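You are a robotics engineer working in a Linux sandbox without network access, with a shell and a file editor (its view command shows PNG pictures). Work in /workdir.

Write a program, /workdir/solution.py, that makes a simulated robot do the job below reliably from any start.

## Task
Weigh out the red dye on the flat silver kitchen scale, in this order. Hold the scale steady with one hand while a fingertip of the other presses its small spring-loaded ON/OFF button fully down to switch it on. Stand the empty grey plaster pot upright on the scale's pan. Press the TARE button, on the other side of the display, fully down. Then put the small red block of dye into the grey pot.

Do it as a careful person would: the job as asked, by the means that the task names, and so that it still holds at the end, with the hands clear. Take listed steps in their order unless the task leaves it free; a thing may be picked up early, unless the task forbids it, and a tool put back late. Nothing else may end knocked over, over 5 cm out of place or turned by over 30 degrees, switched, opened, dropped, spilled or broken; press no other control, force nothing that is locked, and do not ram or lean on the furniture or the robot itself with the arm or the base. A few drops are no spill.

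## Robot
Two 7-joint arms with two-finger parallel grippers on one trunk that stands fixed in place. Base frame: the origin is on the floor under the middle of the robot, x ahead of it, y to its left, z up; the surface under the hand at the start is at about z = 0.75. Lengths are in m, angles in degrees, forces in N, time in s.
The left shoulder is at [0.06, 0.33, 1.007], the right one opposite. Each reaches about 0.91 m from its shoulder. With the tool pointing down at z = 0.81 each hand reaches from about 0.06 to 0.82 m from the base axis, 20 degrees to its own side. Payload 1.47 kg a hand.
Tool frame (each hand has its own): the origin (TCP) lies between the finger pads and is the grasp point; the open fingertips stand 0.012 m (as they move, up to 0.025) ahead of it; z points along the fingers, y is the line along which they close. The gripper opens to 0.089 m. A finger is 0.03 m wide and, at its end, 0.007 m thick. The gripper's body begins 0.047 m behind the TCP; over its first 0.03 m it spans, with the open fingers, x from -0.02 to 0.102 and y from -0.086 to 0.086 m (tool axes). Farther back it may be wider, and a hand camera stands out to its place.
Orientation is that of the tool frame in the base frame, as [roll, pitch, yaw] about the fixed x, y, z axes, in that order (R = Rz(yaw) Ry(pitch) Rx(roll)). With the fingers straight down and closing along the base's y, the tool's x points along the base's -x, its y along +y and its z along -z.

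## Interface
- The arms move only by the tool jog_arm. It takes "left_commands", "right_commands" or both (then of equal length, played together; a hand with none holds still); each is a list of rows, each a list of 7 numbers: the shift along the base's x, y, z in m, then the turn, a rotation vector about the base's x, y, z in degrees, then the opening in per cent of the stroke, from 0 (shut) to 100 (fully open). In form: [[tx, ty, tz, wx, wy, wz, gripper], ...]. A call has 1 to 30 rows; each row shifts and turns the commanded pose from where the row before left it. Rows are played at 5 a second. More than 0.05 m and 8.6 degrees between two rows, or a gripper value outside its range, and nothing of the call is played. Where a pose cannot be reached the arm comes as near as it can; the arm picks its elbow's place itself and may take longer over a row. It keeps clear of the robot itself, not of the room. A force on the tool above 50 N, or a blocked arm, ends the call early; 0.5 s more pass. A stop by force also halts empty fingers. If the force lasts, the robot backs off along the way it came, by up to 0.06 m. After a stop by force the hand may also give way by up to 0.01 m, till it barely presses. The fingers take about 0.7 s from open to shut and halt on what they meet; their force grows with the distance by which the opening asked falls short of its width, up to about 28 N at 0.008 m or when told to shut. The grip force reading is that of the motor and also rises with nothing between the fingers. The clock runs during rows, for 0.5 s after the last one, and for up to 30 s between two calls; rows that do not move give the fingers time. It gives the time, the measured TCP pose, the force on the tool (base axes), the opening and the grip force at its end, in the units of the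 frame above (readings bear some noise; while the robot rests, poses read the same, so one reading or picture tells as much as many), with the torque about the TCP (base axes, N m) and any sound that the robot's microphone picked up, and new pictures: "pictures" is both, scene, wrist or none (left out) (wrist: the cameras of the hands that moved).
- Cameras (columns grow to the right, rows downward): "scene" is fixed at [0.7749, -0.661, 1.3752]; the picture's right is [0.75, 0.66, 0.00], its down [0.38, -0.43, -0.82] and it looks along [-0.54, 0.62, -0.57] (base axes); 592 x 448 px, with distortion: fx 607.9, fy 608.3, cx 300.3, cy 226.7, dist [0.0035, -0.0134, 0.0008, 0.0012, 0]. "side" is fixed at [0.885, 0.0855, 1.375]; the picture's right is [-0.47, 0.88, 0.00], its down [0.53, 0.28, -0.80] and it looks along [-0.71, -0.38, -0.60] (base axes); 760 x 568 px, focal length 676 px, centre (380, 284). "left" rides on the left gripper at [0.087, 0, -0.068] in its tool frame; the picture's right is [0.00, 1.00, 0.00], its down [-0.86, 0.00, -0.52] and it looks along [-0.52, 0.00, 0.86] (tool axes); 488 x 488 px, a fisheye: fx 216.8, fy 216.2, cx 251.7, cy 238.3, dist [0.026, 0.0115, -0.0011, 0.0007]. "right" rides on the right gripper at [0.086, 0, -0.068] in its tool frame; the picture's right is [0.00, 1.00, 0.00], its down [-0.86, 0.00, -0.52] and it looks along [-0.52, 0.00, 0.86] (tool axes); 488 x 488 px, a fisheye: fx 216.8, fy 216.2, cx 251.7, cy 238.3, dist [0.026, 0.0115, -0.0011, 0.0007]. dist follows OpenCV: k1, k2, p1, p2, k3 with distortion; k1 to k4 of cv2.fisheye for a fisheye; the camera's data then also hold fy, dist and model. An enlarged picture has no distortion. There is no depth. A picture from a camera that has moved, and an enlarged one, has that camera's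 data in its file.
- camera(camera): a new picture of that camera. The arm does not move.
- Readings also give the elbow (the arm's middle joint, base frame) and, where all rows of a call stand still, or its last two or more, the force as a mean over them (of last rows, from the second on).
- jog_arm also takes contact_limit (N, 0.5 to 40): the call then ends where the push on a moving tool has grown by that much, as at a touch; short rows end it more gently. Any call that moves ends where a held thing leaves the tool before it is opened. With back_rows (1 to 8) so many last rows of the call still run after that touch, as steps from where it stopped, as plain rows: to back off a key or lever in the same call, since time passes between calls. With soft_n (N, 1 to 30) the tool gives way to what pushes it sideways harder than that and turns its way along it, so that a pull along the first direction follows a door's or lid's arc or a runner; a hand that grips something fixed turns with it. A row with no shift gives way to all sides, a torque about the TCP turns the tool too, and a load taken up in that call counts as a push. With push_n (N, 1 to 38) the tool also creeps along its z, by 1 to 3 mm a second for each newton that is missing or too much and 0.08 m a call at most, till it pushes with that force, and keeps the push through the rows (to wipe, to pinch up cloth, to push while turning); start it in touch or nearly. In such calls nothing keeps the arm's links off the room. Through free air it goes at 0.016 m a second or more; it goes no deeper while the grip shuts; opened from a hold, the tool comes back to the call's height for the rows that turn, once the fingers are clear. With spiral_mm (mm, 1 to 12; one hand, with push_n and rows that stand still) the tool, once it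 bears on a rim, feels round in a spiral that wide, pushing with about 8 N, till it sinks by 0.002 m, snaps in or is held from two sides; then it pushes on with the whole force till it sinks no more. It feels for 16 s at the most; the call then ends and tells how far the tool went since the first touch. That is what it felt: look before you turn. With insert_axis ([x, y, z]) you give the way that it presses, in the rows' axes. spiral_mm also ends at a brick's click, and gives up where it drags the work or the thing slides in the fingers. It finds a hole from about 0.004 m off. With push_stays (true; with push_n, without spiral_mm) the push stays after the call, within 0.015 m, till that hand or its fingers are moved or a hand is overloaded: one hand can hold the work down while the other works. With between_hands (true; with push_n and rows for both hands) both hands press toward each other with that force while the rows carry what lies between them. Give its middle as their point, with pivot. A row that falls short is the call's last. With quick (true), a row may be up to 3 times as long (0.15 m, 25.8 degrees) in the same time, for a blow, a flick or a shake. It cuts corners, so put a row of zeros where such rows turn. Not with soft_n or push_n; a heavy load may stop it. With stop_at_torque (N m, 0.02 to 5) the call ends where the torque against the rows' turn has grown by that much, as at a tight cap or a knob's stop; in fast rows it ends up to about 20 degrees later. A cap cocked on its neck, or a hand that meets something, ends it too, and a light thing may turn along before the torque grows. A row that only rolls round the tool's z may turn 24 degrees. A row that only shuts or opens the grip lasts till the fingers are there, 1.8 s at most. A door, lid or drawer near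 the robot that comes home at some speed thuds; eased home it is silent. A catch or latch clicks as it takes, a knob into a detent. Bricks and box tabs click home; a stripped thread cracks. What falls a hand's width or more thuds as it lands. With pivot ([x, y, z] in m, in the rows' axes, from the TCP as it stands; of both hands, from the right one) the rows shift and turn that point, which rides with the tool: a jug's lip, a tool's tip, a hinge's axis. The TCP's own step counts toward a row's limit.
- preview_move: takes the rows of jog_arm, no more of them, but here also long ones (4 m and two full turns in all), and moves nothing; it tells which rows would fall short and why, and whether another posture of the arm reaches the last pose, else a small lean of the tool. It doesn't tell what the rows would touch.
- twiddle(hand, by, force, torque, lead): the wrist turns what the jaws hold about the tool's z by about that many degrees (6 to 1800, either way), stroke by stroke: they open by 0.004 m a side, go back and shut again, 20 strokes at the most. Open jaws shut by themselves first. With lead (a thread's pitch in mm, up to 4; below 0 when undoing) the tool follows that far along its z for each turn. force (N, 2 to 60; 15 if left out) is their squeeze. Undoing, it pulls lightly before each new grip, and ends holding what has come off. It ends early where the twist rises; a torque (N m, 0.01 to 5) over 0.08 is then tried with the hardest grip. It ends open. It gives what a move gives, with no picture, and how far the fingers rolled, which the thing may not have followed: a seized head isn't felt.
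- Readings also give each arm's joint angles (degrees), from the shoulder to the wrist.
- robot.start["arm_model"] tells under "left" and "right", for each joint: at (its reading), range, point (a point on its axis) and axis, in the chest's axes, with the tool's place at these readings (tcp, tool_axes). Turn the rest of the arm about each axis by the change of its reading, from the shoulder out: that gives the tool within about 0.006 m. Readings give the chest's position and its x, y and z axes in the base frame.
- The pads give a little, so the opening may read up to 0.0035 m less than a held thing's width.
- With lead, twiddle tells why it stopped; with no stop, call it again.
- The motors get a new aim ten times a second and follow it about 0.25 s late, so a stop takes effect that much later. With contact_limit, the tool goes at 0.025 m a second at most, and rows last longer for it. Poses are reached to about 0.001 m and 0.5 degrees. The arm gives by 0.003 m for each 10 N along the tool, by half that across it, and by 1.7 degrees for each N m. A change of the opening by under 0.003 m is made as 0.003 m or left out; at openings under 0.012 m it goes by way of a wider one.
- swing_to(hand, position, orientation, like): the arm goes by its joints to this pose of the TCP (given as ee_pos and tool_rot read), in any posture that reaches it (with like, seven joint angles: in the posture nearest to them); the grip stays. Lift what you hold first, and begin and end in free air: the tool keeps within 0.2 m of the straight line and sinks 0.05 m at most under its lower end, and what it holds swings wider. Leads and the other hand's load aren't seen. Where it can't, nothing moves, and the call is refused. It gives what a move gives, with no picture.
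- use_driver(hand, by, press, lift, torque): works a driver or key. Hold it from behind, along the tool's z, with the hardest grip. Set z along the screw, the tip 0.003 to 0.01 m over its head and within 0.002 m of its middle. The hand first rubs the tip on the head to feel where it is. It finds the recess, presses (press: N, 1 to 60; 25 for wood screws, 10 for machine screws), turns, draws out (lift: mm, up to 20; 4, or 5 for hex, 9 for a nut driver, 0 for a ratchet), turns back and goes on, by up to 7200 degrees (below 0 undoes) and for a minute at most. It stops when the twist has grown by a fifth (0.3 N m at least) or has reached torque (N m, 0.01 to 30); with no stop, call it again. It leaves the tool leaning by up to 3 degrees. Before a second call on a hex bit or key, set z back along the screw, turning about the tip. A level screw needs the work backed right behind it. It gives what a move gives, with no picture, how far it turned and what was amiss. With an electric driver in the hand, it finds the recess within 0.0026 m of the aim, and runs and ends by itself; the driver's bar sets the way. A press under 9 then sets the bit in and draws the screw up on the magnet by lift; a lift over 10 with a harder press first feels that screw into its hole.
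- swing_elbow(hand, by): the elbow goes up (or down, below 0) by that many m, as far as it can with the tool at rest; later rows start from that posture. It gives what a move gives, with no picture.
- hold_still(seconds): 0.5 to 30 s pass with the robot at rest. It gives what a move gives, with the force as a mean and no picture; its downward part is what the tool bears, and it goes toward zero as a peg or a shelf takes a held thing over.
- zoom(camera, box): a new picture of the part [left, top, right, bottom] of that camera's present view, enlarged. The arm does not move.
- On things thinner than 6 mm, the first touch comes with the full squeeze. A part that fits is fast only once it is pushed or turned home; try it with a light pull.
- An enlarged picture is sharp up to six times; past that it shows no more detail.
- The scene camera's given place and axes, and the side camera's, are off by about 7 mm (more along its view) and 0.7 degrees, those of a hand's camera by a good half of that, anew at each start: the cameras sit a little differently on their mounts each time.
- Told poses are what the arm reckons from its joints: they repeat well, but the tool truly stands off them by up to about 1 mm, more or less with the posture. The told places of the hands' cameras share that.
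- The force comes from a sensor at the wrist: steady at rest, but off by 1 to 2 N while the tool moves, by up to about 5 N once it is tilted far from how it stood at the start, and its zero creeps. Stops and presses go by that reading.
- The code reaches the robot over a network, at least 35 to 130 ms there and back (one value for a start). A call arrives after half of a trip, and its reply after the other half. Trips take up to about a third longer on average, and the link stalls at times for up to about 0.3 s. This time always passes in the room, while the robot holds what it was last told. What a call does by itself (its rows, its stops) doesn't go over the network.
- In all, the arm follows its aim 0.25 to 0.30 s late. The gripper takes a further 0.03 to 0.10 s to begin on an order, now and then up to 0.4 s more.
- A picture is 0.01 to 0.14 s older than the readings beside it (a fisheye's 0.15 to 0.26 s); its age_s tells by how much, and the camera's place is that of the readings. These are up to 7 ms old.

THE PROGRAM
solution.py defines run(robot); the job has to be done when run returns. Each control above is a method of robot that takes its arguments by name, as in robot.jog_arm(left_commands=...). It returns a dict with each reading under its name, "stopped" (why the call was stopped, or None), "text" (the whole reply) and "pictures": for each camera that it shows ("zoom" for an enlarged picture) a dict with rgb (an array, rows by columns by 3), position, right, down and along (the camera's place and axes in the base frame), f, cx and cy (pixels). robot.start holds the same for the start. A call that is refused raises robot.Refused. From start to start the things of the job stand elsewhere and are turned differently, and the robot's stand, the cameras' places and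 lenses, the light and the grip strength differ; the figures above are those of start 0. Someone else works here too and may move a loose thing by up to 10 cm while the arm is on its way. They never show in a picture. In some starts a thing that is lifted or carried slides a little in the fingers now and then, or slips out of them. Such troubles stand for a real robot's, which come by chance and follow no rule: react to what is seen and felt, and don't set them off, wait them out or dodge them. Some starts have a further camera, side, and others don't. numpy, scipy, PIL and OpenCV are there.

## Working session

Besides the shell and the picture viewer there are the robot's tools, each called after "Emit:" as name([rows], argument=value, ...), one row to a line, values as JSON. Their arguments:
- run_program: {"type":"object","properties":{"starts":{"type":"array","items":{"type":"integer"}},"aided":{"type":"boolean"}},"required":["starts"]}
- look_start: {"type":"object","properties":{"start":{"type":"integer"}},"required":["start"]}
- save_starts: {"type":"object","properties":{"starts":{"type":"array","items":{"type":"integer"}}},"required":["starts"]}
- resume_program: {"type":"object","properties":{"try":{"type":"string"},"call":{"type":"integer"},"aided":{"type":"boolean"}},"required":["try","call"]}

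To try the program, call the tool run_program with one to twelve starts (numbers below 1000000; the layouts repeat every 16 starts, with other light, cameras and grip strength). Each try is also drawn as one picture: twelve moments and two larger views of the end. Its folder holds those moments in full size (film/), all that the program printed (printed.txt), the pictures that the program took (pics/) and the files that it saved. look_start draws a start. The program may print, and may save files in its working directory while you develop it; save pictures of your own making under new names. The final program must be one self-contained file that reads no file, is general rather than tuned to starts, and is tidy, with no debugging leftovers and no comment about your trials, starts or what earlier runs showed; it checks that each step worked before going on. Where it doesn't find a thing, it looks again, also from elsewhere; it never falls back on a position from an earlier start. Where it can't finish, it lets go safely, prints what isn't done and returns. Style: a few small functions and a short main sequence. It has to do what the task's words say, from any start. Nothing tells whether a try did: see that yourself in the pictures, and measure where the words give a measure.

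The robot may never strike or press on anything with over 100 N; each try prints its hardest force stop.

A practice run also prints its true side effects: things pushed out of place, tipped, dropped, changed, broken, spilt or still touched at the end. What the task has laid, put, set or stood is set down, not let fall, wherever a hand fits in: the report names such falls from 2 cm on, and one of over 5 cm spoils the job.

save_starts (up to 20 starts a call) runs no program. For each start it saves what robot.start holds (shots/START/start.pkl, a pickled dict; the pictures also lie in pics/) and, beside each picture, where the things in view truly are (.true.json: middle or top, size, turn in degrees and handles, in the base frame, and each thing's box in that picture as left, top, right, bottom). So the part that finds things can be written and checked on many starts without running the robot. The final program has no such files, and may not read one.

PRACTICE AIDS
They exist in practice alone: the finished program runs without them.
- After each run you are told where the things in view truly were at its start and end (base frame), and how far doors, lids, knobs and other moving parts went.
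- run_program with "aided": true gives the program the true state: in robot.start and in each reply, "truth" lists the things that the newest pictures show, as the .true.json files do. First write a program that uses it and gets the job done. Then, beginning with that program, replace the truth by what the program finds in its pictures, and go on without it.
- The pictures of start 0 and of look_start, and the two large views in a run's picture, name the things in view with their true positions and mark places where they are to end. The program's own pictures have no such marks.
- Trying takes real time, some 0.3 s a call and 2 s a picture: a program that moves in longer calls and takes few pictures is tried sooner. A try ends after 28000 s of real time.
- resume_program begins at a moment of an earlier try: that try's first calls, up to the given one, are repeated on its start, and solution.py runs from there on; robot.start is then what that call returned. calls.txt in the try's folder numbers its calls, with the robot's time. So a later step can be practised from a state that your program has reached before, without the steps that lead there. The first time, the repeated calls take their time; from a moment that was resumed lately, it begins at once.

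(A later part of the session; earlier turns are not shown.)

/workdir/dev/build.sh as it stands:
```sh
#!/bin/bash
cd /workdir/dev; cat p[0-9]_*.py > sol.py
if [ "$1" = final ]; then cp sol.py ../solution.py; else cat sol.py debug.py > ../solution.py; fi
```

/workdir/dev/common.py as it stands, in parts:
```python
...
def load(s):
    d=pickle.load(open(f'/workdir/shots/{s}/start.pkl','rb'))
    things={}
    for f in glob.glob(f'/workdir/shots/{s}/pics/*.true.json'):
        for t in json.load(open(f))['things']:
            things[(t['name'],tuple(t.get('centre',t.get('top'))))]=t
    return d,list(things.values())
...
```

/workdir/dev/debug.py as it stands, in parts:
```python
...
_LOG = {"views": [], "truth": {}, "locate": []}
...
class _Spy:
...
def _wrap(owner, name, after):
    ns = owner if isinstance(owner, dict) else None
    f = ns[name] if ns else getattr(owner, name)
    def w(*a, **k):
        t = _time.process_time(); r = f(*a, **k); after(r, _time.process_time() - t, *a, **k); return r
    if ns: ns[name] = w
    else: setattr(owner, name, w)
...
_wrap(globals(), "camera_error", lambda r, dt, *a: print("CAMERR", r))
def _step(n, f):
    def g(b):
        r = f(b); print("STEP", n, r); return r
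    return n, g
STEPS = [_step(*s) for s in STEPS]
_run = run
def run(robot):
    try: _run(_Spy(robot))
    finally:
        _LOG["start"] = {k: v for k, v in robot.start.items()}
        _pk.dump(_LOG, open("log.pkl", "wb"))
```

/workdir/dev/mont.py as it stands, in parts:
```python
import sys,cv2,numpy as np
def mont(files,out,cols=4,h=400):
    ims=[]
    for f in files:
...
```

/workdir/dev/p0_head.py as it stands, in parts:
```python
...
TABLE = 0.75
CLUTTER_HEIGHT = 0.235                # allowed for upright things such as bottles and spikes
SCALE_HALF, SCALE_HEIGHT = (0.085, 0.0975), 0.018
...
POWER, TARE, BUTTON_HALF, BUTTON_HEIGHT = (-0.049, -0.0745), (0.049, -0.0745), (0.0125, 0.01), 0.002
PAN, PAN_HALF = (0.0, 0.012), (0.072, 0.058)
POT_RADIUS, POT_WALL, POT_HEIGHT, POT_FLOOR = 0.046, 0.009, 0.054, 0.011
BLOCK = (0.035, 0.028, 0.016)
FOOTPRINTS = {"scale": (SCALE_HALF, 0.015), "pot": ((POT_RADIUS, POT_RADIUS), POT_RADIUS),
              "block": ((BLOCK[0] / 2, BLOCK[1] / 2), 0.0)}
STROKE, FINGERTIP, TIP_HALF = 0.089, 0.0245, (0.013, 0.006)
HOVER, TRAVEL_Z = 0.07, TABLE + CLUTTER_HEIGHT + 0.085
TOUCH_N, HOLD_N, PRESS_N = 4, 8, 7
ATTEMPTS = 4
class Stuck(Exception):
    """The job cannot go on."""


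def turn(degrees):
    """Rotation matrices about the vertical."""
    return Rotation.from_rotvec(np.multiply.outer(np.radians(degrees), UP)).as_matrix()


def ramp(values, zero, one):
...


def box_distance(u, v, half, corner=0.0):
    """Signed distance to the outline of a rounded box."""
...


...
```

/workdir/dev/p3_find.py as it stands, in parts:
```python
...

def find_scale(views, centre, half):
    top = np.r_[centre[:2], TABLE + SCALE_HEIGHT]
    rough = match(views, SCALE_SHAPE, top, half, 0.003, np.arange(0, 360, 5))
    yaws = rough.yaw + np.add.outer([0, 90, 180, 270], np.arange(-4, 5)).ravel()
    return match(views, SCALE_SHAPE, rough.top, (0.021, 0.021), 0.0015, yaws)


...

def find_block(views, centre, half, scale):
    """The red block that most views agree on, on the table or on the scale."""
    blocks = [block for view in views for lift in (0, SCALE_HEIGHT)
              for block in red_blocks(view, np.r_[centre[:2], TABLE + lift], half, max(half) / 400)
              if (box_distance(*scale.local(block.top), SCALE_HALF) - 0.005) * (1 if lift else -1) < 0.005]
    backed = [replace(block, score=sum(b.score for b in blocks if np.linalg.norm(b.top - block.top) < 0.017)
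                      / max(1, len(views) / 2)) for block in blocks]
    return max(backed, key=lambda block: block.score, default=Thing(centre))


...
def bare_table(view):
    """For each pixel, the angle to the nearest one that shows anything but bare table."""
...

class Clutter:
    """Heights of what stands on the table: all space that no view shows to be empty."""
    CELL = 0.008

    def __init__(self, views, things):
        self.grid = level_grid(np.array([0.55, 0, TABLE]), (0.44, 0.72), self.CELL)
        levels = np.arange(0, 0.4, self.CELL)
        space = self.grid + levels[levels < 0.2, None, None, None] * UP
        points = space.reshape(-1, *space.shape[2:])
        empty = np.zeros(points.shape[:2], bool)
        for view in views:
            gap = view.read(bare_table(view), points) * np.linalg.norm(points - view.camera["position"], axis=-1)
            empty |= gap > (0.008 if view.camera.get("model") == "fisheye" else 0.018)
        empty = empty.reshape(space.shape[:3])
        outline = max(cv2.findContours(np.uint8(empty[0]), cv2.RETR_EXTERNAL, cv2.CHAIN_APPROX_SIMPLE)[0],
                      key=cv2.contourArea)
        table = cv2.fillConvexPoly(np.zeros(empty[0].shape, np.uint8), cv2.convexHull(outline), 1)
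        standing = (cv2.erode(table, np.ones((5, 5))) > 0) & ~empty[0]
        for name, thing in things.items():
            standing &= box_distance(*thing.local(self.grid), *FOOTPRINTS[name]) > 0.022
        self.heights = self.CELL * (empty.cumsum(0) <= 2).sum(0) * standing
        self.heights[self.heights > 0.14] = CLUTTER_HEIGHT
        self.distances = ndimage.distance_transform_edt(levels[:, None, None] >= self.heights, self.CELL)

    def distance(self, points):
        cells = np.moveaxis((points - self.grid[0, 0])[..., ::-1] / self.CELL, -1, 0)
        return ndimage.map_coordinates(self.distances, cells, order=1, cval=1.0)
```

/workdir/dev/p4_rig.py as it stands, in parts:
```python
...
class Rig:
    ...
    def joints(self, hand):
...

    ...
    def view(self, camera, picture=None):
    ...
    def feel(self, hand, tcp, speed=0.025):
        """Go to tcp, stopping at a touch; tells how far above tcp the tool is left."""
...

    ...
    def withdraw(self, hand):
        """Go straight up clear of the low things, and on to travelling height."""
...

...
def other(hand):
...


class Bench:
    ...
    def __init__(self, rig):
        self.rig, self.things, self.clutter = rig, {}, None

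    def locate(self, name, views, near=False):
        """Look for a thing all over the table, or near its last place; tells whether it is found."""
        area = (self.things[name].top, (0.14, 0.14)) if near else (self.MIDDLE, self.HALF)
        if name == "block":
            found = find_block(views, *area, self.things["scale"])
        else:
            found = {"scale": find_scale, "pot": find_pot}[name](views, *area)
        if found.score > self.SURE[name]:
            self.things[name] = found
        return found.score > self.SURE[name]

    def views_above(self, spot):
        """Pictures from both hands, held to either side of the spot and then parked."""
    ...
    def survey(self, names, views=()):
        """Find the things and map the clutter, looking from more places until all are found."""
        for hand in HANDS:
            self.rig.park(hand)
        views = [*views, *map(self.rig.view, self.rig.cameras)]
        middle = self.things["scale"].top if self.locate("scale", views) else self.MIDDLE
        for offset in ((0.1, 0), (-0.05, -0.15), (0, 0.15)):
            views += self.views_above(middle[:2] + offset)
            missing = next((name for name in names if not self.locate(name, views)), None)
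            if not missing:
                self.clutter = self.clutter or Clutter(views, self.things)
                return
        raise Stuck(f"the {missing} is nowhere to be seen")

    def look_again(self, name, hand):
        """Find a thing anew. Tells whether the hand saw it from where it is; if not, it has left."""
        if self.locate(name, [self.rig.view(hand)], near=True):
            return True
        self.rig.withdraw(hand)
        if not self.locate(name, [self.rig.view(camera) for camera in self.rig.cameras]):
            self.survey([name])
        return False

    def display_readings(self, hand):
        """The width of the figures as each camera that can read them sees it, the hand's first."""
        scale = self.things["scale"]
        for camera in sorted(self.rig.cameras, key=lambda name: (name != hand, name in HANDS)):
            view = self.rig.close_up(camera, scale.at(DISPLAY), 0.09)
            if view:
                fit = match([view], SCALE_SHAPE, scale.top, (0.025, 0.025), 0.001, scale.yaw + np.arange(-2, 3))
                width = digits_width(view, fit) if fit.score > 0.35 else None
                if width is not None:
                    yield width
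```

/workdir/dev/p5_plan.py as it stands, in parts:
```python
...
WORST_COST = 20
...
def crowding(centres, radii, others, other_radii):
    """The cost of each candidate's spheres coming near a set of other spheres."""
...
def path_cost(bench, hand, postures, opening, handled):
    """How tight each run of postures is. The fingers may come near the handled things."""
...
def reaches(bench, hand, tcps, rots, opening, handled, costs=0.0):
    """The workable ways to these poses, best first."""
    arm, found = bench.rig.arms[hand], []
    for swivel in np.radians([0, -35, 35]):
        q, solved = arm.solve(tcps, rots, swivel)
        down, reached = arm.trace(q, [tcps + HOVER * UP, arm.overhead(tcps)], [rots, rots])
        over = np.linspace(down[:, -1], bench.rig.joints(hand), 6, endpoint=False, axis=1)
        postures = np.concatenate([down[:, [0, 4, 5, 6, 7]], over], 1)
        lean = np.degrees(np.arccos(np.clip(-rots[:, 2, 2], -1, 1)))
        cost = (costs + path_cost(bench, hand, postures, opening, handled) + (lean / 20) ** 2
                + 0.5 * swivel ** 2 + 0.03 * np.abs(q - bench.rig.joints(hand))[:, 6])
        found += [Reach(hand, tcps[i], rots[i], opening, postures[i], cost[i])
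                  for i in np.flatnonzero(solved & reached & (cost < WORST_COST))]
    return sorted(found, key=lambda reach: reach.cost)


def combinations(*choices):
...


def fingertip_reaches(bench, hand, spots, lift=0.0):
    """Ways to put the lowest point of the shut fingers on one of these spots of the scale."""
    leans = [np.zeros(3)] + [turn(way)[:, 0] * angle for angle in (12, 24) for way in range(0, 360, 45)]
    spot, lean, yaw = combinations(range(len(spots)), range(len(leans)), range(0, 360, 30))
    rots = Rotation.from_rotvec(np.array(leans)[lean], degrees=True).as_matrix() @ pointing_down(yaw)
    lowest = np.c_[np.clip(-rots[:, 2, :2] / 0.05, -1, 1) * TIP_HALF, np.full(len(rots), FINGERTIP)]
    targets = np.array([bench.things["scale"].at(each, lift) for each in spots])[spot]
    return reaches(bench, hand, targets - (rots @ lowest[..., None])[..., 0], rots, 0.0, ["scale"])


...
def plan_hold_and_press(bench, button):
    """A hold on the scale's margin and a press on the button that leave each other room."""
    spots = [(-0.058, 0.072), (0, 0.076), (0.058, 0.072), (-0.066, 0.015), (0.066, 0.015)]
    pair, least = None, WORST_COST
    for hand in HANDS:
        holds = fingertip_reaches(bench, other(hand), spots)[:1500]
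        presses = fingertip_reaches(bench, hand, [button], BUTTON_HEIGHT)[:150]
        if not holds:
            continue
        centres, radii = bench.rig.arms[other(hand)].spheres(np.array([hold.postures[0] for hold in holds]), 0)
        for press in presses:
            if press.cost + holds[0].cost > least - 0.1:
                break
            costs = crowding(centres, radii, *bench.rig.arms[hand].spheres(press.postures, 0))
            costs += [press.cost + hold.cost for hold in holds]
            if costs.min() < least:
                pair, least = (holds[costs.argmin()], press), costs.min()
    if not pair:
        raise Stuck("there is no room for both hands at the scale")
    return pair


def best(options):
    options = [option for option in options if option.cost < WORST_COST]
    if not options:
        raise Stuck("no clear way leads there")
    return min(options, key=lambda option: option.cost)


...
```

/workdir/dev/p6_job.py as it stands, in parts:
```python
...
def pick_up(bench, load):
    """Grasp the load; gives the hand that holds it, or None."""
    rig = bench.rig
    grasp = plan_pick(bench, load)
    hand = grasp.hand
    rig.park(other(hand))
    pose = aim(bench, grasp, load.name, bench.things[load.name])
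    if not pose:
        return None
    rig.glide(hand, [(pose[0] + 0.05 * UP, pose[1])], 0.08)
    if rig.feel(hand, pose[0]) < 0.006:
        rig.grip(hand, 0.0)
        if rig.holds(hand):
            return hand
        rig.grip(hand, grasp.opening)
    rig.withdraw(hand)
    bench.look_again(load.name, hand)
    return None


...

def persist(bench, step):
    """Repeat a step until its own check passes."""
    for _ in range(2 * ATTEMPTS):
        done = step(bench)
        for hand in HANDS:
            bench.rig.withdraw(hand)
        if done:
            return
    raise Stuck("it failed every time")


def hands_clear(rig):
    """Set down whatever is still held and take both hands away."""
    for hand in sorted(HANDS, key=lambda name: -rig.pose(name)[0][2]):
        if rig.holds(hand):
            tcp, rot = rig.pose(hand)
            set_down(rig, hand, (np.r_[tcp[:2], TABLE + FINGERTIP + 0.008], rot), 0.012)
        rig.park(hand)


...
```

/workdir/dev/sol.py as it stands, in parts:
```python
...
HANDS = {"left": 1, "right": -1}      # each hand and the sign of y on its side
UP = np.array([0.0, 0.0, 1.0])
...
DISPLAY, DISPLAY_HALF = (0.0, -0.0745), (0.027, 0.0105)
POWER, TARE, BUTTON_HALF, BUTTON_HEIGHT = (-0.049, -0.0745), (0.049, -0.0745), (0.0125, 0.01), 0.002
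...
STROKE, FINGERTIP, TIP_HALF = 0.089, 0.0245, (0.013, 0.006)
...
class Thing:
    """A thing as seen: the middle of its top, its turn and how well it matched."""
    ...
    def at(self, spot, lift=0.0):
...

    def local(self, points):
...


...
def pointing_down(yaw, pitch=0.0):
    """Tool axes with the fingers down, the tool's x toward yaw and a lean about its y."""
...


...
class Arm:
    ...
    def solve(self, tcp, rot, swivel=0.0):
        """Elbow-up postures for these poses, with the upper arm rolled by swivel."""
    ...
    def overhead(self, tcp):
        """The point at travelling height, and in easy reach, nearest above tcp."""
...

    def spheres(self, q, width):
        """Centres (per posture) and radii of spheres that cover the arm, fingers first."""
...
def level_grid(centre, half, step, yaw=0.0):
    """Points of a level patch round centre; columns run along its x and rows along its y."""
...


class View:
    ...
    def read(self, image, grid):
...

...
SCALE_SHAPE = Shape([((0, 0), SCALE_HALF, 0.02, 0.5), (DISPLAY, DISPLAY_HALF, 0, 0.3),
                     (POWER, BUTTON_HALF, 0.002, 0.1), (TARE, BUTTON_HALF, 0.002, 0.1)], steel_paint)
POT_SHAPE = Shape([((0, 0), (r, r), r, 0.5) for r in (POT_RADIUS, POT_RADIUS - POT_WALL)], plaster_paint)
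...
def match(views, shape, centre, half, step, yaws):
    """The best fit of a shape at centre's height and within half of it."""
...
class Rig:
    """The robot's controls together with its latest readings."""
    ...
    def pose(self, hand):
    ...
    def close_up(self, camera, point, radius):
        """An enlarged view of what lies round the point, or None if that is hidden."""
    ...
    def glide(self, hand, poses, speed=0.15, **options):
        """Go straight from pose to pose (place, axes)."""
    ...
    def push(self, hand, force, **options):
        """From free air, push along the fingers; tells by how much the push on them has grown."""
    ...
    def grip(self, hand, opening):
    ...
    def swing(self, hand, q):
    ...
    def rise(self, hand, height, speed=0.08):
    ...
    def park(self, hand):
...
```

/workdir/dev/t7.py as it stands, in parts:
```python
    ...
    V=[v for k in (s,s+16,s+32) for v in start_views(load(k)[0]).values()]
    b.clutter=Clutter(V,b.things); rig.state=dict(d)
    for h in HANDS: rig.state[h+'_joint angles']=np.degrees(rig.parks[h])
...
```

View /workdir/dev/a.png

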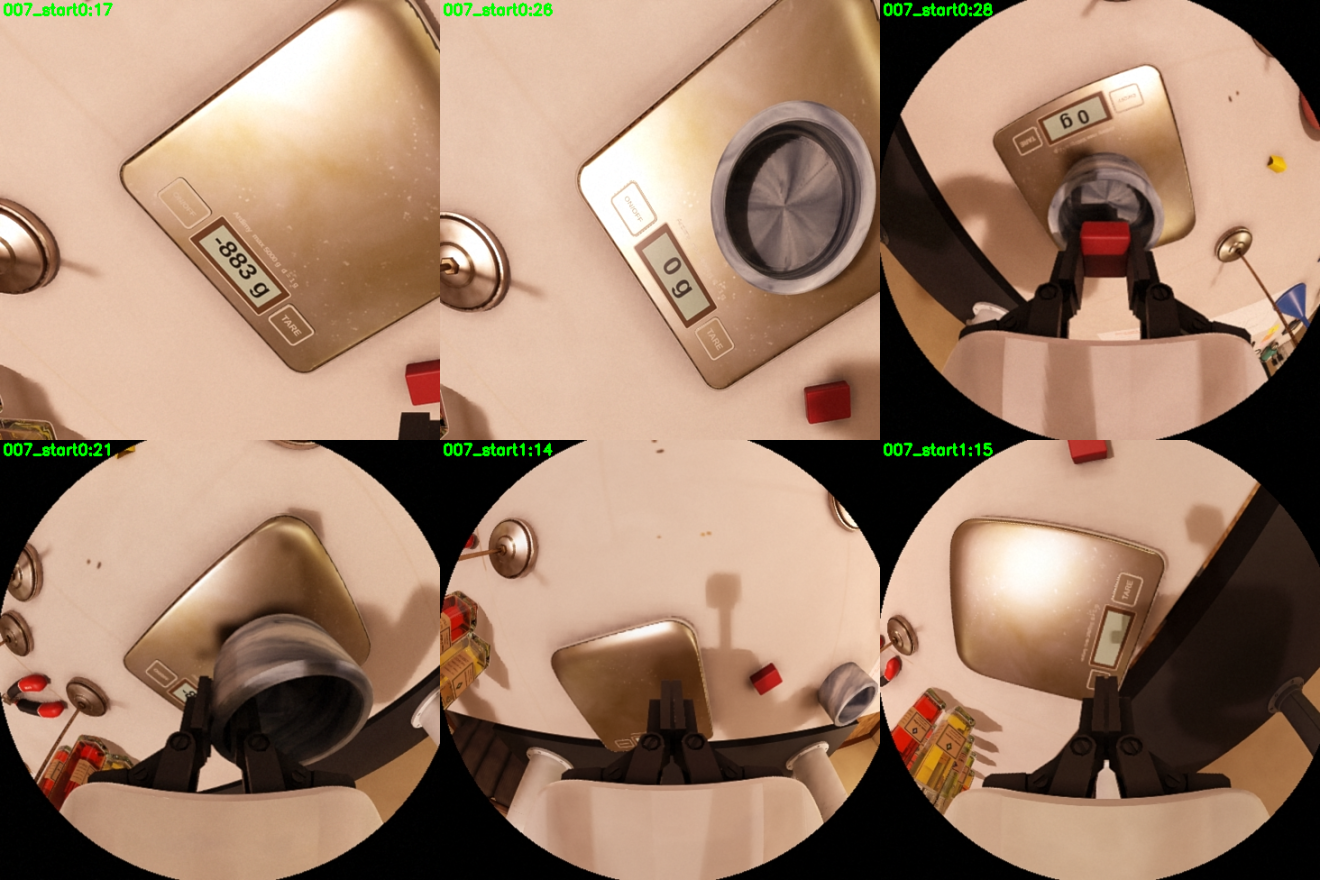

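```bash
cd /workdir/dev; cat > probe.py <<'E'

def run(robot):
    np.set_printoptions(precision=4, suppress=True)
    rig = Rig(robot)
    t = [t for t in robot.start["truth"] if t["name"] == "kitchen scale"][0]
    print([t for t in robot.start["truth"] if "scale" in t["name"]])
    sc = Thing(np.array([*t["centre"][:2], 0.768]), t["yaw"])
    for h in HANDS: rig.park(h)
    h = "right"; rig.grip(h, 0.0); arm = rig.arms[h]
    def go(spot, yaw, first=False):
        rot = pointing_down(sc.yaw + yaw); tcp = sc.at(spot, FINGERTIP)
        if first:
            rig.swing(h, arm.solve(arm.overhead(tcp)[None], rot[None])[0][0])
        rig.glide(h, [(tcp + 0.012 * UP, rot)])
        rig.glide(h, [(tcp + 0.008 * UP, rot)])
        f = rig.push(h, 6)
        p = rig.pose(h)[0]
        print(spot, yaw, "local", np.array(sc.local(p)), "z %.4f" % (p[2] - FINGERTIP), rig.state[h + "_ft_force"], rig.state.get("heard"))
        v = rig.close_up("left", sc.at(DISPLAY), 0.09) or rig.close_up("side", sc.at(DISPLAY), 0.09)
        if v: cv2.imwrite("d_%d_%d.png" % (spot[0] * 1000, spot[1] * 1000), v.camera["rgb"][:, :, ::-1])
        rig.rise(h, 0.02)
    go(POWER, 180, True)
    for y in (0.068, 0.074, 0.078, 0.082, 0.086, 0.090, 0.094, 0.098): go((0, y), 180)
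    for y in (0.078, 0.086, 0.094): go((0.055, y), 180)
    rig.glide(h, [(sc.at((0.07, 0.02), 0.06), pointing_down(sc.yaw + 90))])
    for x in (0.07, 0.076, 0.08, 0.084, 0.088): go((x, 0.02), 90)
    rig.park(h)
E
cat sol.py probe.py > ../solution.py
```

```text
(no output)
```

Emit:
run_program(starts=[0], aided=true)

```text
start 0: the program ran to its end; ended at 125 s after 110 calls; force stops 0; side effects: none; picture: runs/008_start0/film.png
truly, at the start (base frame, m): kitchen scale middle [0.424, -0.103, 0.759], turned -178.0 degrees; scale power button middle [0.471, -0.027, 0.769], slid to -0.0 (shut 0.0, open 0.001); candle pot middle [0.262, -0.328, 0.777], turned 54.0 degrees; scale pan top [0.424, -0.115, 0.768], turned -178.0 degrees; tare button middle [0.373, -0.03, 0.769], slid to -0.0 (shut 0.0, open 0.001); block of candle dye middle [0.28, -0.082, 0.758], turned -111.0 degrees; cork middle [0.451, 0.214, 0.966], turned -35.0 degrees; cork middle [0.389, 0.219, 0.965], turned -36.0 degrees; oil bottle middle [0.451, 0.214, 0.857], turned -35.0 degrees; note spike middle [0.509, 0.102, 0.865], turned -28.0 degrees; oil bottle middle [0.389, 0.219, 0.856], turned -36.0 degrees; cork middle [0.384, 0.297, 0.963], turned -1.0 degrees; cork middle [0.47, 0.334, 0.968], turned -15.0 degrees; note spike middle [0.661, 0.021, 0.865], turned -34.0 degrees; note spike middle [0.642, 0.109, 0.865], turned -32.0 degrees; confetti paper cup middle [0.468, -0.448, 0.784], turned -39.0 degrees
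truly, at the end (base frame, m): kitchen scale middle [0.424, -0.103, 0.759], turned -178.0 degrees; scale power button middle [0.471, -0.027, 0.769], slid to -0.0 (shut 0.0, open 0.001); candle pot middle [0.262, -0.328, 0.777], turned 54.0 degrees; scale pan top [0.424, -0.115, 0.768], turned -178.0 degrees; tare button middle [0.373, -0.03, 0.769], slid to -0.0 (shut 0.0, open 0.001); block of candle dye middle [0.28, -0.082, 0.758], turned -111.0 degrees; cork middle [0.39, 0.512, 0.963], turned -52.0 degrees; cork middle [0.383, 0.374, 0.964], turned -16.0 degrees; cork middle [0.47, 0.334, 0.968], turned -15.0 degrees; cork middle [0.384, 0.297, 0.963], turned -1.0 degrees; cork middle [0.389, 0.219, 0.965], turned -36.0 degrees; cork middle [0.451, 0.214, 0.966], turned -35.0 degrees; oil bottle middle [0.39, 0.512, 0.855], turned -52.0 degrees; oil bottle middle [0.383, 0.374, 0.856], turned -16.0 degrees; oil bottle middle [0.47, 0.334, 0.858], turned -15.0 degrees; oil bottle middle [0.384, 0.297, 0.855], turned -1.0 degrees
truly, parts that move: scale power button slides from 0 (shut) to 1 (open) mm: -0 at the start, -0 to 1 on the way, -0 at the end; tare button slides from 0 (shut) to 1 (open) mm: -0 at the start, -0 to -0 on the way, -0 at the end
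[{'name': 'kitchen scale', 'centre': [0.424, -0.103, 0.759], 'size': [0.175, 0.201, 0.018], 'yaw': -178.0, 'tilt': 0, 'foot_top_z': [0.75, 0.768]}, {'name': 'scale power button', 'centre': [0.471, -0.027, 0.769], 'handles': [[0.471, -0.027, 0.77]], 'moves': 'slides', 'axis': [0.0, 0.0, -1.0], 'now': -0.0, 'shut_open': [0.0, 0.001]}, {'name': 'scale pan', 'top': [0.424, -0.115, 0.768], 'size': [0.144, 0.116], 'yaw': -178.0}]
(-0.049, -0.0745) 180 local [-0.0495 -0.0747] z 0.7687 [-2.4, -1.9, 6.7] click
(0, 0.068) 180 local [-0.      0.0678] z 0.7686 [-3.0, -1.5, 8.2] None
(0, 0.074) 180 local [-0.0001  0.0737] z 0.7683 [-1.8, -1.2, 5.9] None
(0, 0.078) 180 local [-0.0004  0.0781] z 0.7679 [-1.6, -1.5, 5.9] None
(0, 0.082) 180 local [0.     0.0812] z 0.7669 [-2.1, -1.0, 6.3] None
(0, 0.086) 180 local [-0.0001  0.0861] z 0.7660 [-1.9, -1.2, 6.2] None
(0, 0.09) 180 local [-0.0008  0.0901] z 0.7651 [-1.9, -1.0, 6.1] None
(0, 0.094) 180 local [0.0008 0.0935] z 0.7644 [-2.4, -1.1, 5.7] None
(0, 0.098) 180 local [-0.0006  0.0982] z 0.7634 [-1.9, -1.1, 6.2] None
(0.055, 0.078) 180 local [0.0533 0.0783] z 0.7676 [-0.3, -2.5, 6.9] None
(0.055, 0.086) 180 local [0.0543 0.0863] z 0.7658 [-2.0, -1.0, 6.0] None
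(0.055, 0.094) 180 local [0.0546 0.0944] z 0.7641 [-1.4, -1.0, 6.3] None
(0.07, 0.02) 90 local [0.0695 0.0202] z 0.7688 [-2.8, -2.0, 8.7] None
(0.076, 0.02) 90 local [0.0756 0.0194] z 0.7684 [-1.7, -1.2, 6.2] None
(0.08, 0.02) 90 local [0.0798 0.0199] z 0.7687 [-1.5, -1.3, 6.5] None
(0.084, 0.02) 90 local [0.0835 0.0201] z 0.7686 [-1.3, -1.5, 6.1] None
(0.088, 0.02) 90 local [0.0873 0.0191] z 0.7684 [-3.5, 0.8, 6.5] None
```

```bash
cd /workdir/dev; python3 mont.py 6 220 $(ls -tr ../runs/008_start0/d_*.png)
```

```text
(no output)
```

View /workdir/dev/a.png

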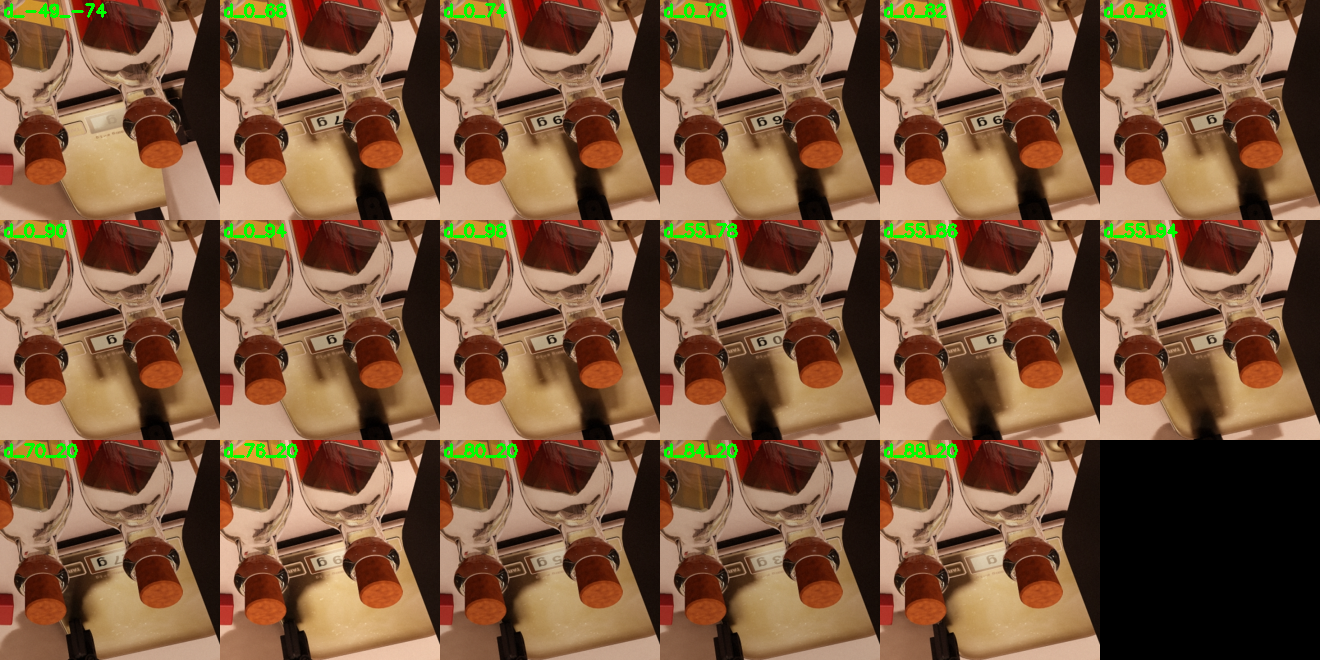

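```bash
cd /workdir/dev; cat > ed.py <<'E'
def sub(f, a, b, n=1):
    s = open(f).read()
    assert s.count(a) >= 1, (f, a)
    assert n == 0 or s.count(a) == n, (f, a, s.count(a))
    open(f, 'w').write(s.replace(a, b))
def cut(f, start, end, new):
    s = open(f).read(); i = s.index(start); j = s.index(end, i + 1) if end else len(s)
    open(f, 'w').write(s[:i] + new + s[j:])
E
python3 - <<'E'
from ed import *
sub('p0_head.py', 'PAN, PAN_HALF = (0.0, 0.012), (0.072, 0.058)\n', 'PAN = (0.0, 0.012)\nBACK_EDGE, BACK_DROP, BACK_SLOPE = 0.088, 0.004, 0.22      # the housing behind the pan\n')
sub('p0_head.py', 'TOUCH_N, HOLD_N, PRESS_N = 4, 8, 7', 'TOUCH_N, HOLD_N, PRESS_N = 4, 7, 7')
cut('p3_find.py', 'def find_scale', 'def find_block', '''def find_scale(views, centre, half, yaw=None):
    """The scale, turned in any way or, if a yaw is given, roughly like that."""
    quarters = [0, 90, 180, 270] if yaw is None else [0]
    yaws = (yaw or 0) + np.add.outer(quarters, np.arange(-45, 45, 5)).ravel()
    rough = match(views, SCALE_SHAPE, np.r_[centre[:2], TABLE + SCALE_HEIGHT], half, 0.003, yaws)
    yaws = rough.yaw + np.add.outer(quarters, np.arange(-4, 5)).ravel()
    return match(views, SCALE_SHAPE, rough.top, (0.021, 0.021), 0.0015, yaws)


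def find_pot(views, centre, half, scale):
    """The pot's rim, whether it stands on the table, on the scale or half on it."""
    rough = max((match(views, POT_SHAPE, np.r_[centre[:2], TABLE + lift + POT_HEIGHT], half, 0.003, [0])
                 for lift in (0, SCALE_HEIGHT / 2, SCALE_HEIGHT)), key=lambda fit: fit.score)
    beside = box_distance(*scale.local(rough.top), *FOOTPRINTS["scale"])
    lift = SCALE_HEIGHT * (1 if beside < 0 else 0.5 if beside < 0.035 else 0)
    return match(views, POT_SHAPE, np.r_[rough.top[:2], TABLE + lift + POT_HEIGHT], (0.02, 0.02), 0.001, [0])


''')
cut('p4_rig.py', '        if name == "block":\n            found = find_block', '        if found.score > self.SURE', '''        if name == "scale":
            found = find_scale(views, *area, self.things[name].yaw if near else None)
        else:
            found = {"pot": find_pot, "block": find_block}[name](views, *area, self.things["scale"])
''')
cut('p5_plan.py', 'def fingertip_reaches', '    pair, least = None', '''def fingertip_reaches(bench, hand, spots, lift, slope=0.0):
    """Ways to touch one of these spots of the scale, which may slope down backward, with shut fingers."""
    scale = bench.things["scale"]
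    leans = [np.zeros(3)] + [turn(way)[:, 0] * angle for angle in (12, 24) for way in range(0, 360, 45)]
    spot, lean, yaw = combinations(range(len(spots)), range(len(leans)), range(0, 360, 30))
    rots = Rotation.from_rotvec(np.array(leans)[lean], degrees=True).as_matrix() @ pointing_down(yaw)
    normals = turn(scale.yaw) @ (0, slope, 1) @ rots
    touching = np.c_[np.clip(-normals[:, :2] / 0.05, -1, 1) * TIP_HALF, np.full(len(rots), FINGERTIP)]
    targets = np.array([scale.at(each, lift) for each in spots])[spot]
    return reaches(bench, hand, targets - (rots @ touching[..., None])[..., 0], rots, 0.0, ["scale"])


def plan_press(bench, button):
    return best(reach for hand in HANDS for reach in fingertip_reaches(bench, hand, [button], BUTTON_HEIGHT))


def plan_hold_and_press(bench, button):
    """A hold on the scale's housing and a press on the button that leave each other room."""
    spots = [(x, BACK_EDGE) for x in (-0.055, 0, 0.055)]
''')
sub('p5_plan.py', 'fingertip_reaches(bench, other(hand), spots)[:1500]', 'fingertip_reaches(bench, other(hand), spots, -BACK_DROP, BACK_SLOPE)')
sub('p5_plan.py', '''        cost = (costs + path_cost(bench, hand, postures, opening, handled) + (lean / 20) ** 2
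                + 0.5 * swivel ** 2 + 0.03 * np.abs(q - bench.rig.joints(hand))[:, 6])''', '''        far = ramp(np.linalg.norm((tcps - arm.points[0])[:, :2], axis=1), 0.45, 0.7)
        cost = (costs + path_cost(bench, hand, postures, opening, handled) + (lean / 20) ** 2 + far ** 2
                + 0.5 * swivel ** 2 + 0.03 * np.abs(q - bench.rig.joints(hand))[:, 6])''')
sub('p6_job.py', '''    if rig.feel(hand, pose[0]) < 0.006:
        rig.grip''', '''    if rig.feel(hand, pose[0]) < 0.006 and bench.unmoved(load.name, hand):
        rig.grip''')
sub('p4_rig.py', '''    def display_readings''', '''    def unmoved(self, name, hand):
        """Whether the hand still sees the thing where it was."""
        before = self.things[name].top
        return (self.locate(name, [self.rig.view(hand)], near=True)
                and np.linalg.norm(self.things[name].top - before) < 0.008)

    def display_readings''')
# extra pictures for offline study
sub('debug.py', '_run = run\n', '''_push = Rig.push
def _p(rig, hand, *a, **k):
    print("LOWVIEW", rig.view(hand).idx); return _push(rig, hand, *a, **k)
Rig.push = _p
_run = run
''')
sub('debug.py', '''    try: _run(_Spy(robot))
    finally:
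''', '''    import io, contextlib
    out = io.StringIO()
    try:
        with contextlib.redirect_stdout(out): _run(_Spy(robot))
    finally:
        open("log.txt", "w").write(out.getvalue())
        print("\\n".join(l[:150] for l in out.getvalue().split("\\n") if l.startswith("Not done") or (l.startswith("STEP") and "True" not in l) or ("STOP" in l and "changed by as much" not in l)))
''')
E
./build.sh; python3 t7.py 0 1 2 3 4 5 6 7 8 9 10 11 12 13 14 15 2>&1 | cut -c1-170
```

```text
== 0
   pair right 0.01 lean 0 q [19, 5, 0, 146, 0, 30, 79] left 0.32 lean 0 q [41, 27, 0, 111, 0, 42, 41] 6.3s
   pot right 1.33 lean 12 q [33, -24, -35, 168, -35, 45, -31] 1.7s
   tare right 0.00 lean 0 q [44, 10, 0, 136, 0, 33, 44] 1.6s
   block STUCK no clear way leads there
== 1
   pair right 0.11 lean 0 q [46, 25, 0, 116, 0, 39, 16] left 0.14 lean 0 q [53, -16, 0, 167, 0, 29, 53] 7.7s
   pot right 0.00 lean 0 q [24, -12, 0, 163, 0, 29, 44] 1.5s
   tare left 0.00 lean 0 q [59, 1, 0, 149, 0, 30, 59] 1.5s
   block right 0.02 lean 0 q [41, 5, 0, 148, 0, 27, 91] 0.5s
== 2
   pair right 2.46 lean 24 q [37, 64, 0, 55, 5, 37, 94] left 0.01 lean 0 q [14, 15, 0, 130, 0, 35, 44] 17.2s
   pot right 0.70 lean 12 q [17, 36, 0, 95, 15, 52, 67] 12.9s
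   tare left 0.07 lean 0 q [24, 23, 0, 118, 0, 40, 54] 1.9s
   block left 1.57 lean 15 q [53, 60, 0, 59, -12, 49, 46] 6.4s
== 3
   pair right 0.00 lean 0 q [60, 4, 0, 146, 0, 30, 60] left 0.48 lean 12 q [31, 4, 0, 143, -16, 40, -106] 6.8s
   pot right 0.01 lean 0 q [26, 6, 0, 142, 0, 32, 66] 1.6s
   tare right 0.17 lean 0 q [66, 28, 0, 109, 0, 43, 66] 1.7s
   block left 0.03 lean 0 q [70, 15, 0, 133, 0, 32, -7] 0.5s
== 4
   pair left 0.37 lean 12 q [38, -14, 0, 164, -2, 42, 40] right 0.00 lean 0 q [50, 10, 0, 137, 0, 33, 50] 24.1s
   pot right 0.20 lean 0 q [46, -14, 0, 165, 0, 29, 66] 1.6s
   tare left 0.02 lean 0 q [37, 7, 0, 141, 0, 32, 7] 1.9s
   block right 1.02 lean 15 q [12, -13, 0, 167, -28, 33, 127] 0.5s
== 5
   pair right 0.00 lean 0 q [45, 8, 0, 141, 0, 31, 45] left 1.00 lean 12 q [30, 8, 0, 141, -23, 30, 20] 7.2s
   pot right 0.02 lean 0 q [18, -9, 0, 160, 0, 29, 58] 1.8s
   tare left 0.01 lean 0 q [37, -5, 0, 156, 0, 29, 37] 2.0s
   block right 0.03 lean 0 q [47, -4, 0, 159, 0, 25, -14] 0.9s
== 6
   pair left 0.04 lean 0 q [50, 14, 0, 133, 0, 33, -9] right 0.15 lean 0 q [31, 27, 0, 111, 0, 42, 61] 6.4s
   pot left 0.41 lean 0 q [71, 38, 0, 93, 0, 50, 71] 1.5s
   tare right 0.45 lean 0 q [40, 35, 0, 99, 0, 47, 70] 1.4s
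   block right 0.04 lean 0 q [36, -7, 0, 162, 0, 25, 137] 0.4s
== 7
   pair left 0.07 lean 0 q [36, -11, 0, 164, 0, 27, -84] right 0.96 lean 12 q [13, 6, 35, 144, 16, 31, -26] 23.7s
   pot right 1.05 lean 12 q [6, -16, 0, 165, 13, 41, 35] 1.5s
   tare right 0.00 lean 0 q [42, 13, 0, 133, 0, 34, 42] 1.5s
   block right 0.01 lean 0 q [23, 2, 0, 152, 0, 26, 34] 0.5s
== 8
   pair right 0.02 lean 0 q [67, -8, 0, 161, 0, 27, 7] left 1.59 lean 24 q [51, 14, 0, 136, 55, 18, 0] 6.4s
   pot STUCK no clear way leads there
   tare left 0.00 lean 0 q [45, 6, 0, 143, 0, 31, 45] 1.5s
   block left 0.61 lean 0 q [71, 27, 0, 114, 0, 39, 52] 0.5s
== 9
   pair right 0.00 lean 0 q [45, 8, 0, 141, 0, 31, 45] left 0.51 lean 12 q [31, 9, 0, 137, -16, 41, 13] 5.8s
   pot right 0.08 lean 0 q [7, -15, 0, 166, 0, 30, 87] 1.6s
   tare left 0.14 lean 0 q [37, -5, 0, 156, 0, 29, -83] 1.5s
   block right 0.04 lean 0 q [31, 12, 0, 138, 0, 30, 122] 0.5s
== 10
   pair right 0.38 lean 12 q [75, 17, 0, 129, -22, 33, 63] left 0.01 lean 0 q [37, 4, 0, 145, 0, 31, 67] 11.0s
   pot right 0.00 lean 0 q [57, -7, 0, 158, 0, 29, 57] 1.8s
   tare left 0.39 lean 12 q [27, -1, 0, 149, -18, 38, 11] 1.5s
   block right 0.04 lean 0 q [37, 19, 0, 127, 0, 34, 94] 0.5s
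== 11
   pair left 0.01 lean 0 q [35, 1, 0, 150, 0, 29, 65] right 0.01 lean 0 q [42, 8, 0, 140, 0, 32, 42] 33.8s
   pot right 0.84 lean 0 q [30, 7, 0, 141, 0, 32, 50] 4.5s
   tare right 0.04 lean 0 q [35, 20, 0, 123, 0, 38, 65] 1.5s
   block left 0.01 lean 0 q [63, 17, 0, 131, 0, 32, 30] 0.4s
== 12
   pair right 0.01 lean 0 q [69, 15, 0, 131, 0, 34, 39] left 0.01 lean 0 q [40, 15, 0, 129, 0, 35, 40] 6.0s
   pot right 0.01 lean 0 q [22, 8, 0, 140, 0, 33, 62] 2.2s
   tare left 0.03 lean 0 q [31, 4, 0, 145, 0, 31, 1] 1.9s
   block left 0.69 lean 0 q [69, 48, 0, 78, 0, 54, -24] 0.5s
== 13
   pair left 0.00 lean 0 q [57, -10, 0, 163, 0, 27, 57] right 0.00 lean 0 q [43, 9, 0, 138, 0, 33, 43] 8.4s
   pot right 0.05 lean 0 q [-6, -13, 0, 164, 0, 29, 74] 1.6s
   tare right 0.08 lean 0 q [48, 23, 0, 118, 0, 39, 78] 2.3s
   block left 0.09 lean 0 q [69, 25, 0, 117, 0, 38, 32] 0.6s
== 14
   pair left 0.00 lean 0 q [55, -12, 0, 165, 0, 27, 55] right 0.00 lean 0 q [45, 10, 0, 137, 0, 33, 45] 35.3s
   pot right 0.48 lean 0 q [26, 9, 0, 138, 0, 33, 46] 1.6s
   tare left 0.49 lean 12 q [41, 14, 0, 130, -13, 45, 21] 1.5s
   block right 3.07 lean 8 q [-16, -13, 0, 166, 2, 35, 7] 0.8s
== 15
   pair right 0.46 lean 0 q [22, 39, 35, 101, -28, 49, 100] left 1.05 lean 12 q [70, -26, -35, 168, -21, 48, 116] 37.1s
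   pot right 0.00 lean 0 q [29, 0, 0, 150, 0, 30, 49] 2.3s
   tare right 0.77 lean 12 q [104, 22, -35, 125, 2, 43, 39] 2.5s
   block right 0.28 lean 8 q [24, -11, 0, 165, -8, 34, -28] 0.8s
[[-18.452 -18.219   0.    110.289  -0.001  87.918  51.547]
 [-18.408 -18.182   0.    110.262   0.001  87.918  51.578]]
```

```bash
cd /workdir/dev; python3 - <<'E'
from ed import *
cut('p5_plan.py', 'def plan_hold_and_press', 'def best(', '''def plan_hold_and_press(bench, button):
    """A hold on the scale's housing and a press on the button that leave each other room."""
    arms, scale = bench.rig.arms, bench.things["scale"]
    spots = [(x, BACK_EDGE) for x in (-0.055, 0, 0.055)]
    pair, least = None, WORST_COST
    for hand in sorted(HANDS, key=lambda name: HANDS[name] * (scale.at(spots[1]) - scale.at(button))[1]):
        holds = fingertip_reaches(bench, other(hand), spots, -BACK_DROP, BACK_SLOPE)
        if not holds:
            continue
        hold_costs = np.array([hold.cost for hold in holds])
        centres, radii = arms[other(hand)].spheres(np.array([hold.postures[0] for hold in holds]), 0)
        for press in fingertip_reaches(bench, hand, [button], BUTTON_HEIGHT)[:150]:
            costs = press.cost + hold_costs[press.cost + hold_costs < least - 0.1]
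            if not len(costs):
                break
            costs += crowding(centres[:len(costs)], radii, *arms[hand].spheres(press.postures, 0))
            if costs.min() < least:
                pair, least = (holds[costs.argmin()], press), costs.min()
    if not pair:
        raise NoWay("there is no room for both hands at the scale")
    return pair


''')
sub('p5_plan.py', 'raise Stuck("no clear way leads there")', 'raise NoWay("no clear way leads there")')
sub('p0_head.py', '''    """The job cannot go on."""
''', '''    """The job cannot go on."""


class NoWay(Stuck):
    """No move keeps clear of what is known of the table."""
''')
cut('p3_find.py', 'class Clutter', '    def distance', '''class Clutter:
    """Heights of what stands on the table: all space that no view has shown to be empty."""
    CELL = 0.008

    def __init__(self):
        self.grid = level_grid(np.array([0.55, 0, TABLE]), (0.44, 0.72), self.CELL)
        self.space = self.grid + np.arange(0, 0.2, self.CELL)[:, None, None, None] * UP
        self.empty = np.zeros(self.space.shape[:3], bool)
        self.unexplained = np.ones(self.grid.shape[:2], bool)
        self.distances = None

    def carve(self, views, things):
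        points = self.space.reshape(-1, *self.space.shape[2:])
        for view in views:
            gap = view.read(bare_table(view), points) * np.linalg.norm(points - view.camera["position"], axis=-1)
            self.empty |= gap.reshape(self.empty.shape) > (0.008 if view.camera.get("model") == "fisheye" else 0.018)
        outlines = cv2.findContours(np.uint8(self.empty[0]), cv2.RETR_EXTERNAL, cv2.CHAIN_APPROX_SIMPLE)[0]
        table = cv2.fillConvexPoly(np.zeros(self.grid.shape[:2], np.uint8),
                                   cv2.convexHull(max(outlines, key=cv2.contourArea)), 1)
        for name, thing in things.items():
            self.unexplained &= box_distance(*thing.local(self.grid), *FOOTPRINTS[name]) > 0.022
        standing = self.unexplained & (cv2.erode(table, np.ones((5, 5))) > 0) & ~self.empty[0]
        self.heights = self.CELL * (self.empty.cumsum(0) <= 2).sum(0) * standing
        self.heights[self.heights > 0.14] = CLUTTER_HEIGHT
        levels = np.arange(0, 0.4, self.CELL)
        self.distances = ndimage.distance_transform_edt(levels[:, None, None] >= self.heights, self.CELL)

''')
sub('p4_rig.py', 'self.rig, self.things, self.clutter = rig, {}, None', 'self.rig, self.things, self.clutter = rig, {}, Clutter()')
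sub('p4_rig.py', 'self.clutter = self.clutter or Clutter(views, self.things)', 'self.clutter.carve(views, self.things)')
sub('p4_rig.py', '''    def look_again''', '''    def look_closer(self):
        """Look down on each thing, to clear the map of clutter that was only unseen space."""
        for hand in HANDS:
            self.rig.park(hand)
        spots = [thing.top[:2] for thing in self.things.values()]
        self.clutter.carve([view for spot in spots for view in self.views_above(spot)], self.things)

    def look_again''')
cut('p6_job.py', 'def persist', 'def hands_clear', '''def persist(bench, step):
    """Repeat a step until its own check passes."""
    looked_closer = False
    for _ in range(2 * ATTEMPTS):
        try:
            if step(bench):
                return
        except NoWay:
            if looked_closer:
                raise
            hands_clear(bench.rig)
            bench.look_closer()
            looked_closer = True
        for hand in HANDS:
            bench.rig.withdraw(hand)
    raise Stuck("it failed every time")


''')
sub('debug.py', 'def _step(n, f):', '''def _carve(r, dt, c, views, things):
    _LOG.setdefault("carve", []).append(([v.idx for v in views], {n: (t.top, t.yaw) for n, t in things.items()}, c.heights.copy())); print("CARVE (%.1fs)" % dt)
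_wrap(Clutter, "carve", _carve)
def _step(n, f):''')
E
./build.sh; sed -i 's/b.clutter=Clutter(V,b.things)/b.clutter.carve(V,b.things)/' t7.py; python3 t7.py 11 14 15 2>&1 | cut -c1-170
```

```text
== 11
   pair left 0.01 lean 0 q [35, 1, 0, 150, 0, 29, 65] right 0.01 lean 0 q [42, 8, 0, 140, 0, 32, 42] 7.2s
   pot right 0.84 lean 0 q [30, 7, 0, 141, 0, 32, 50] 6.1s
   tare right 0.04 lean 0 q [35, 20, 0, 123, 0, 38, 65] 2.8s
   block left 0.01 lean 0 q [63, 17, 0, 131, 0, 32, 30] 0.9s
== 14
   pair left 0.00 lean 0 q [55, -12, 0, 165, 0, 27, 55] right 0.00 lean 0 q [45, 10, 0, 137, 0, 33, 45] 7.5s
   pot right 0.48 lean 0 q [26, 9, 0, 138, 0, 33, 46] 2.0s
   tare left 0.49 lean 12 q [41, 14, 0, 130, -13, 45, 21] 1.6s
   block right 3.07 lean 8 q [-16, -13, 0, 166, 2, 35, 7] 0.8s
== 15
   pair right 0.46 lean 0 q [22, 39, 35, 101, -28, 49, 100] left 1.05 lean 12 q [70, -26, -35, 168, -21, 48, 116] 9.4s
   pot right 0.00 lean 0 q [29, 0, 0, 150, 0, 30, 49] 2.0s
   tare right 0.77 lean 12 q [104, 22, -35, 125, 2, 43, 39] 1.6s
   block right 0.28 lean 8 q [24, -11, 0, 165, -8, 34, -28] 0.5s
[[-18.452 -18.219   0.    110.289  -0.001  87.918  51.547]
 [-18.408 -18.182   0.    110.262   0.001  87.918  51.578]]
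```

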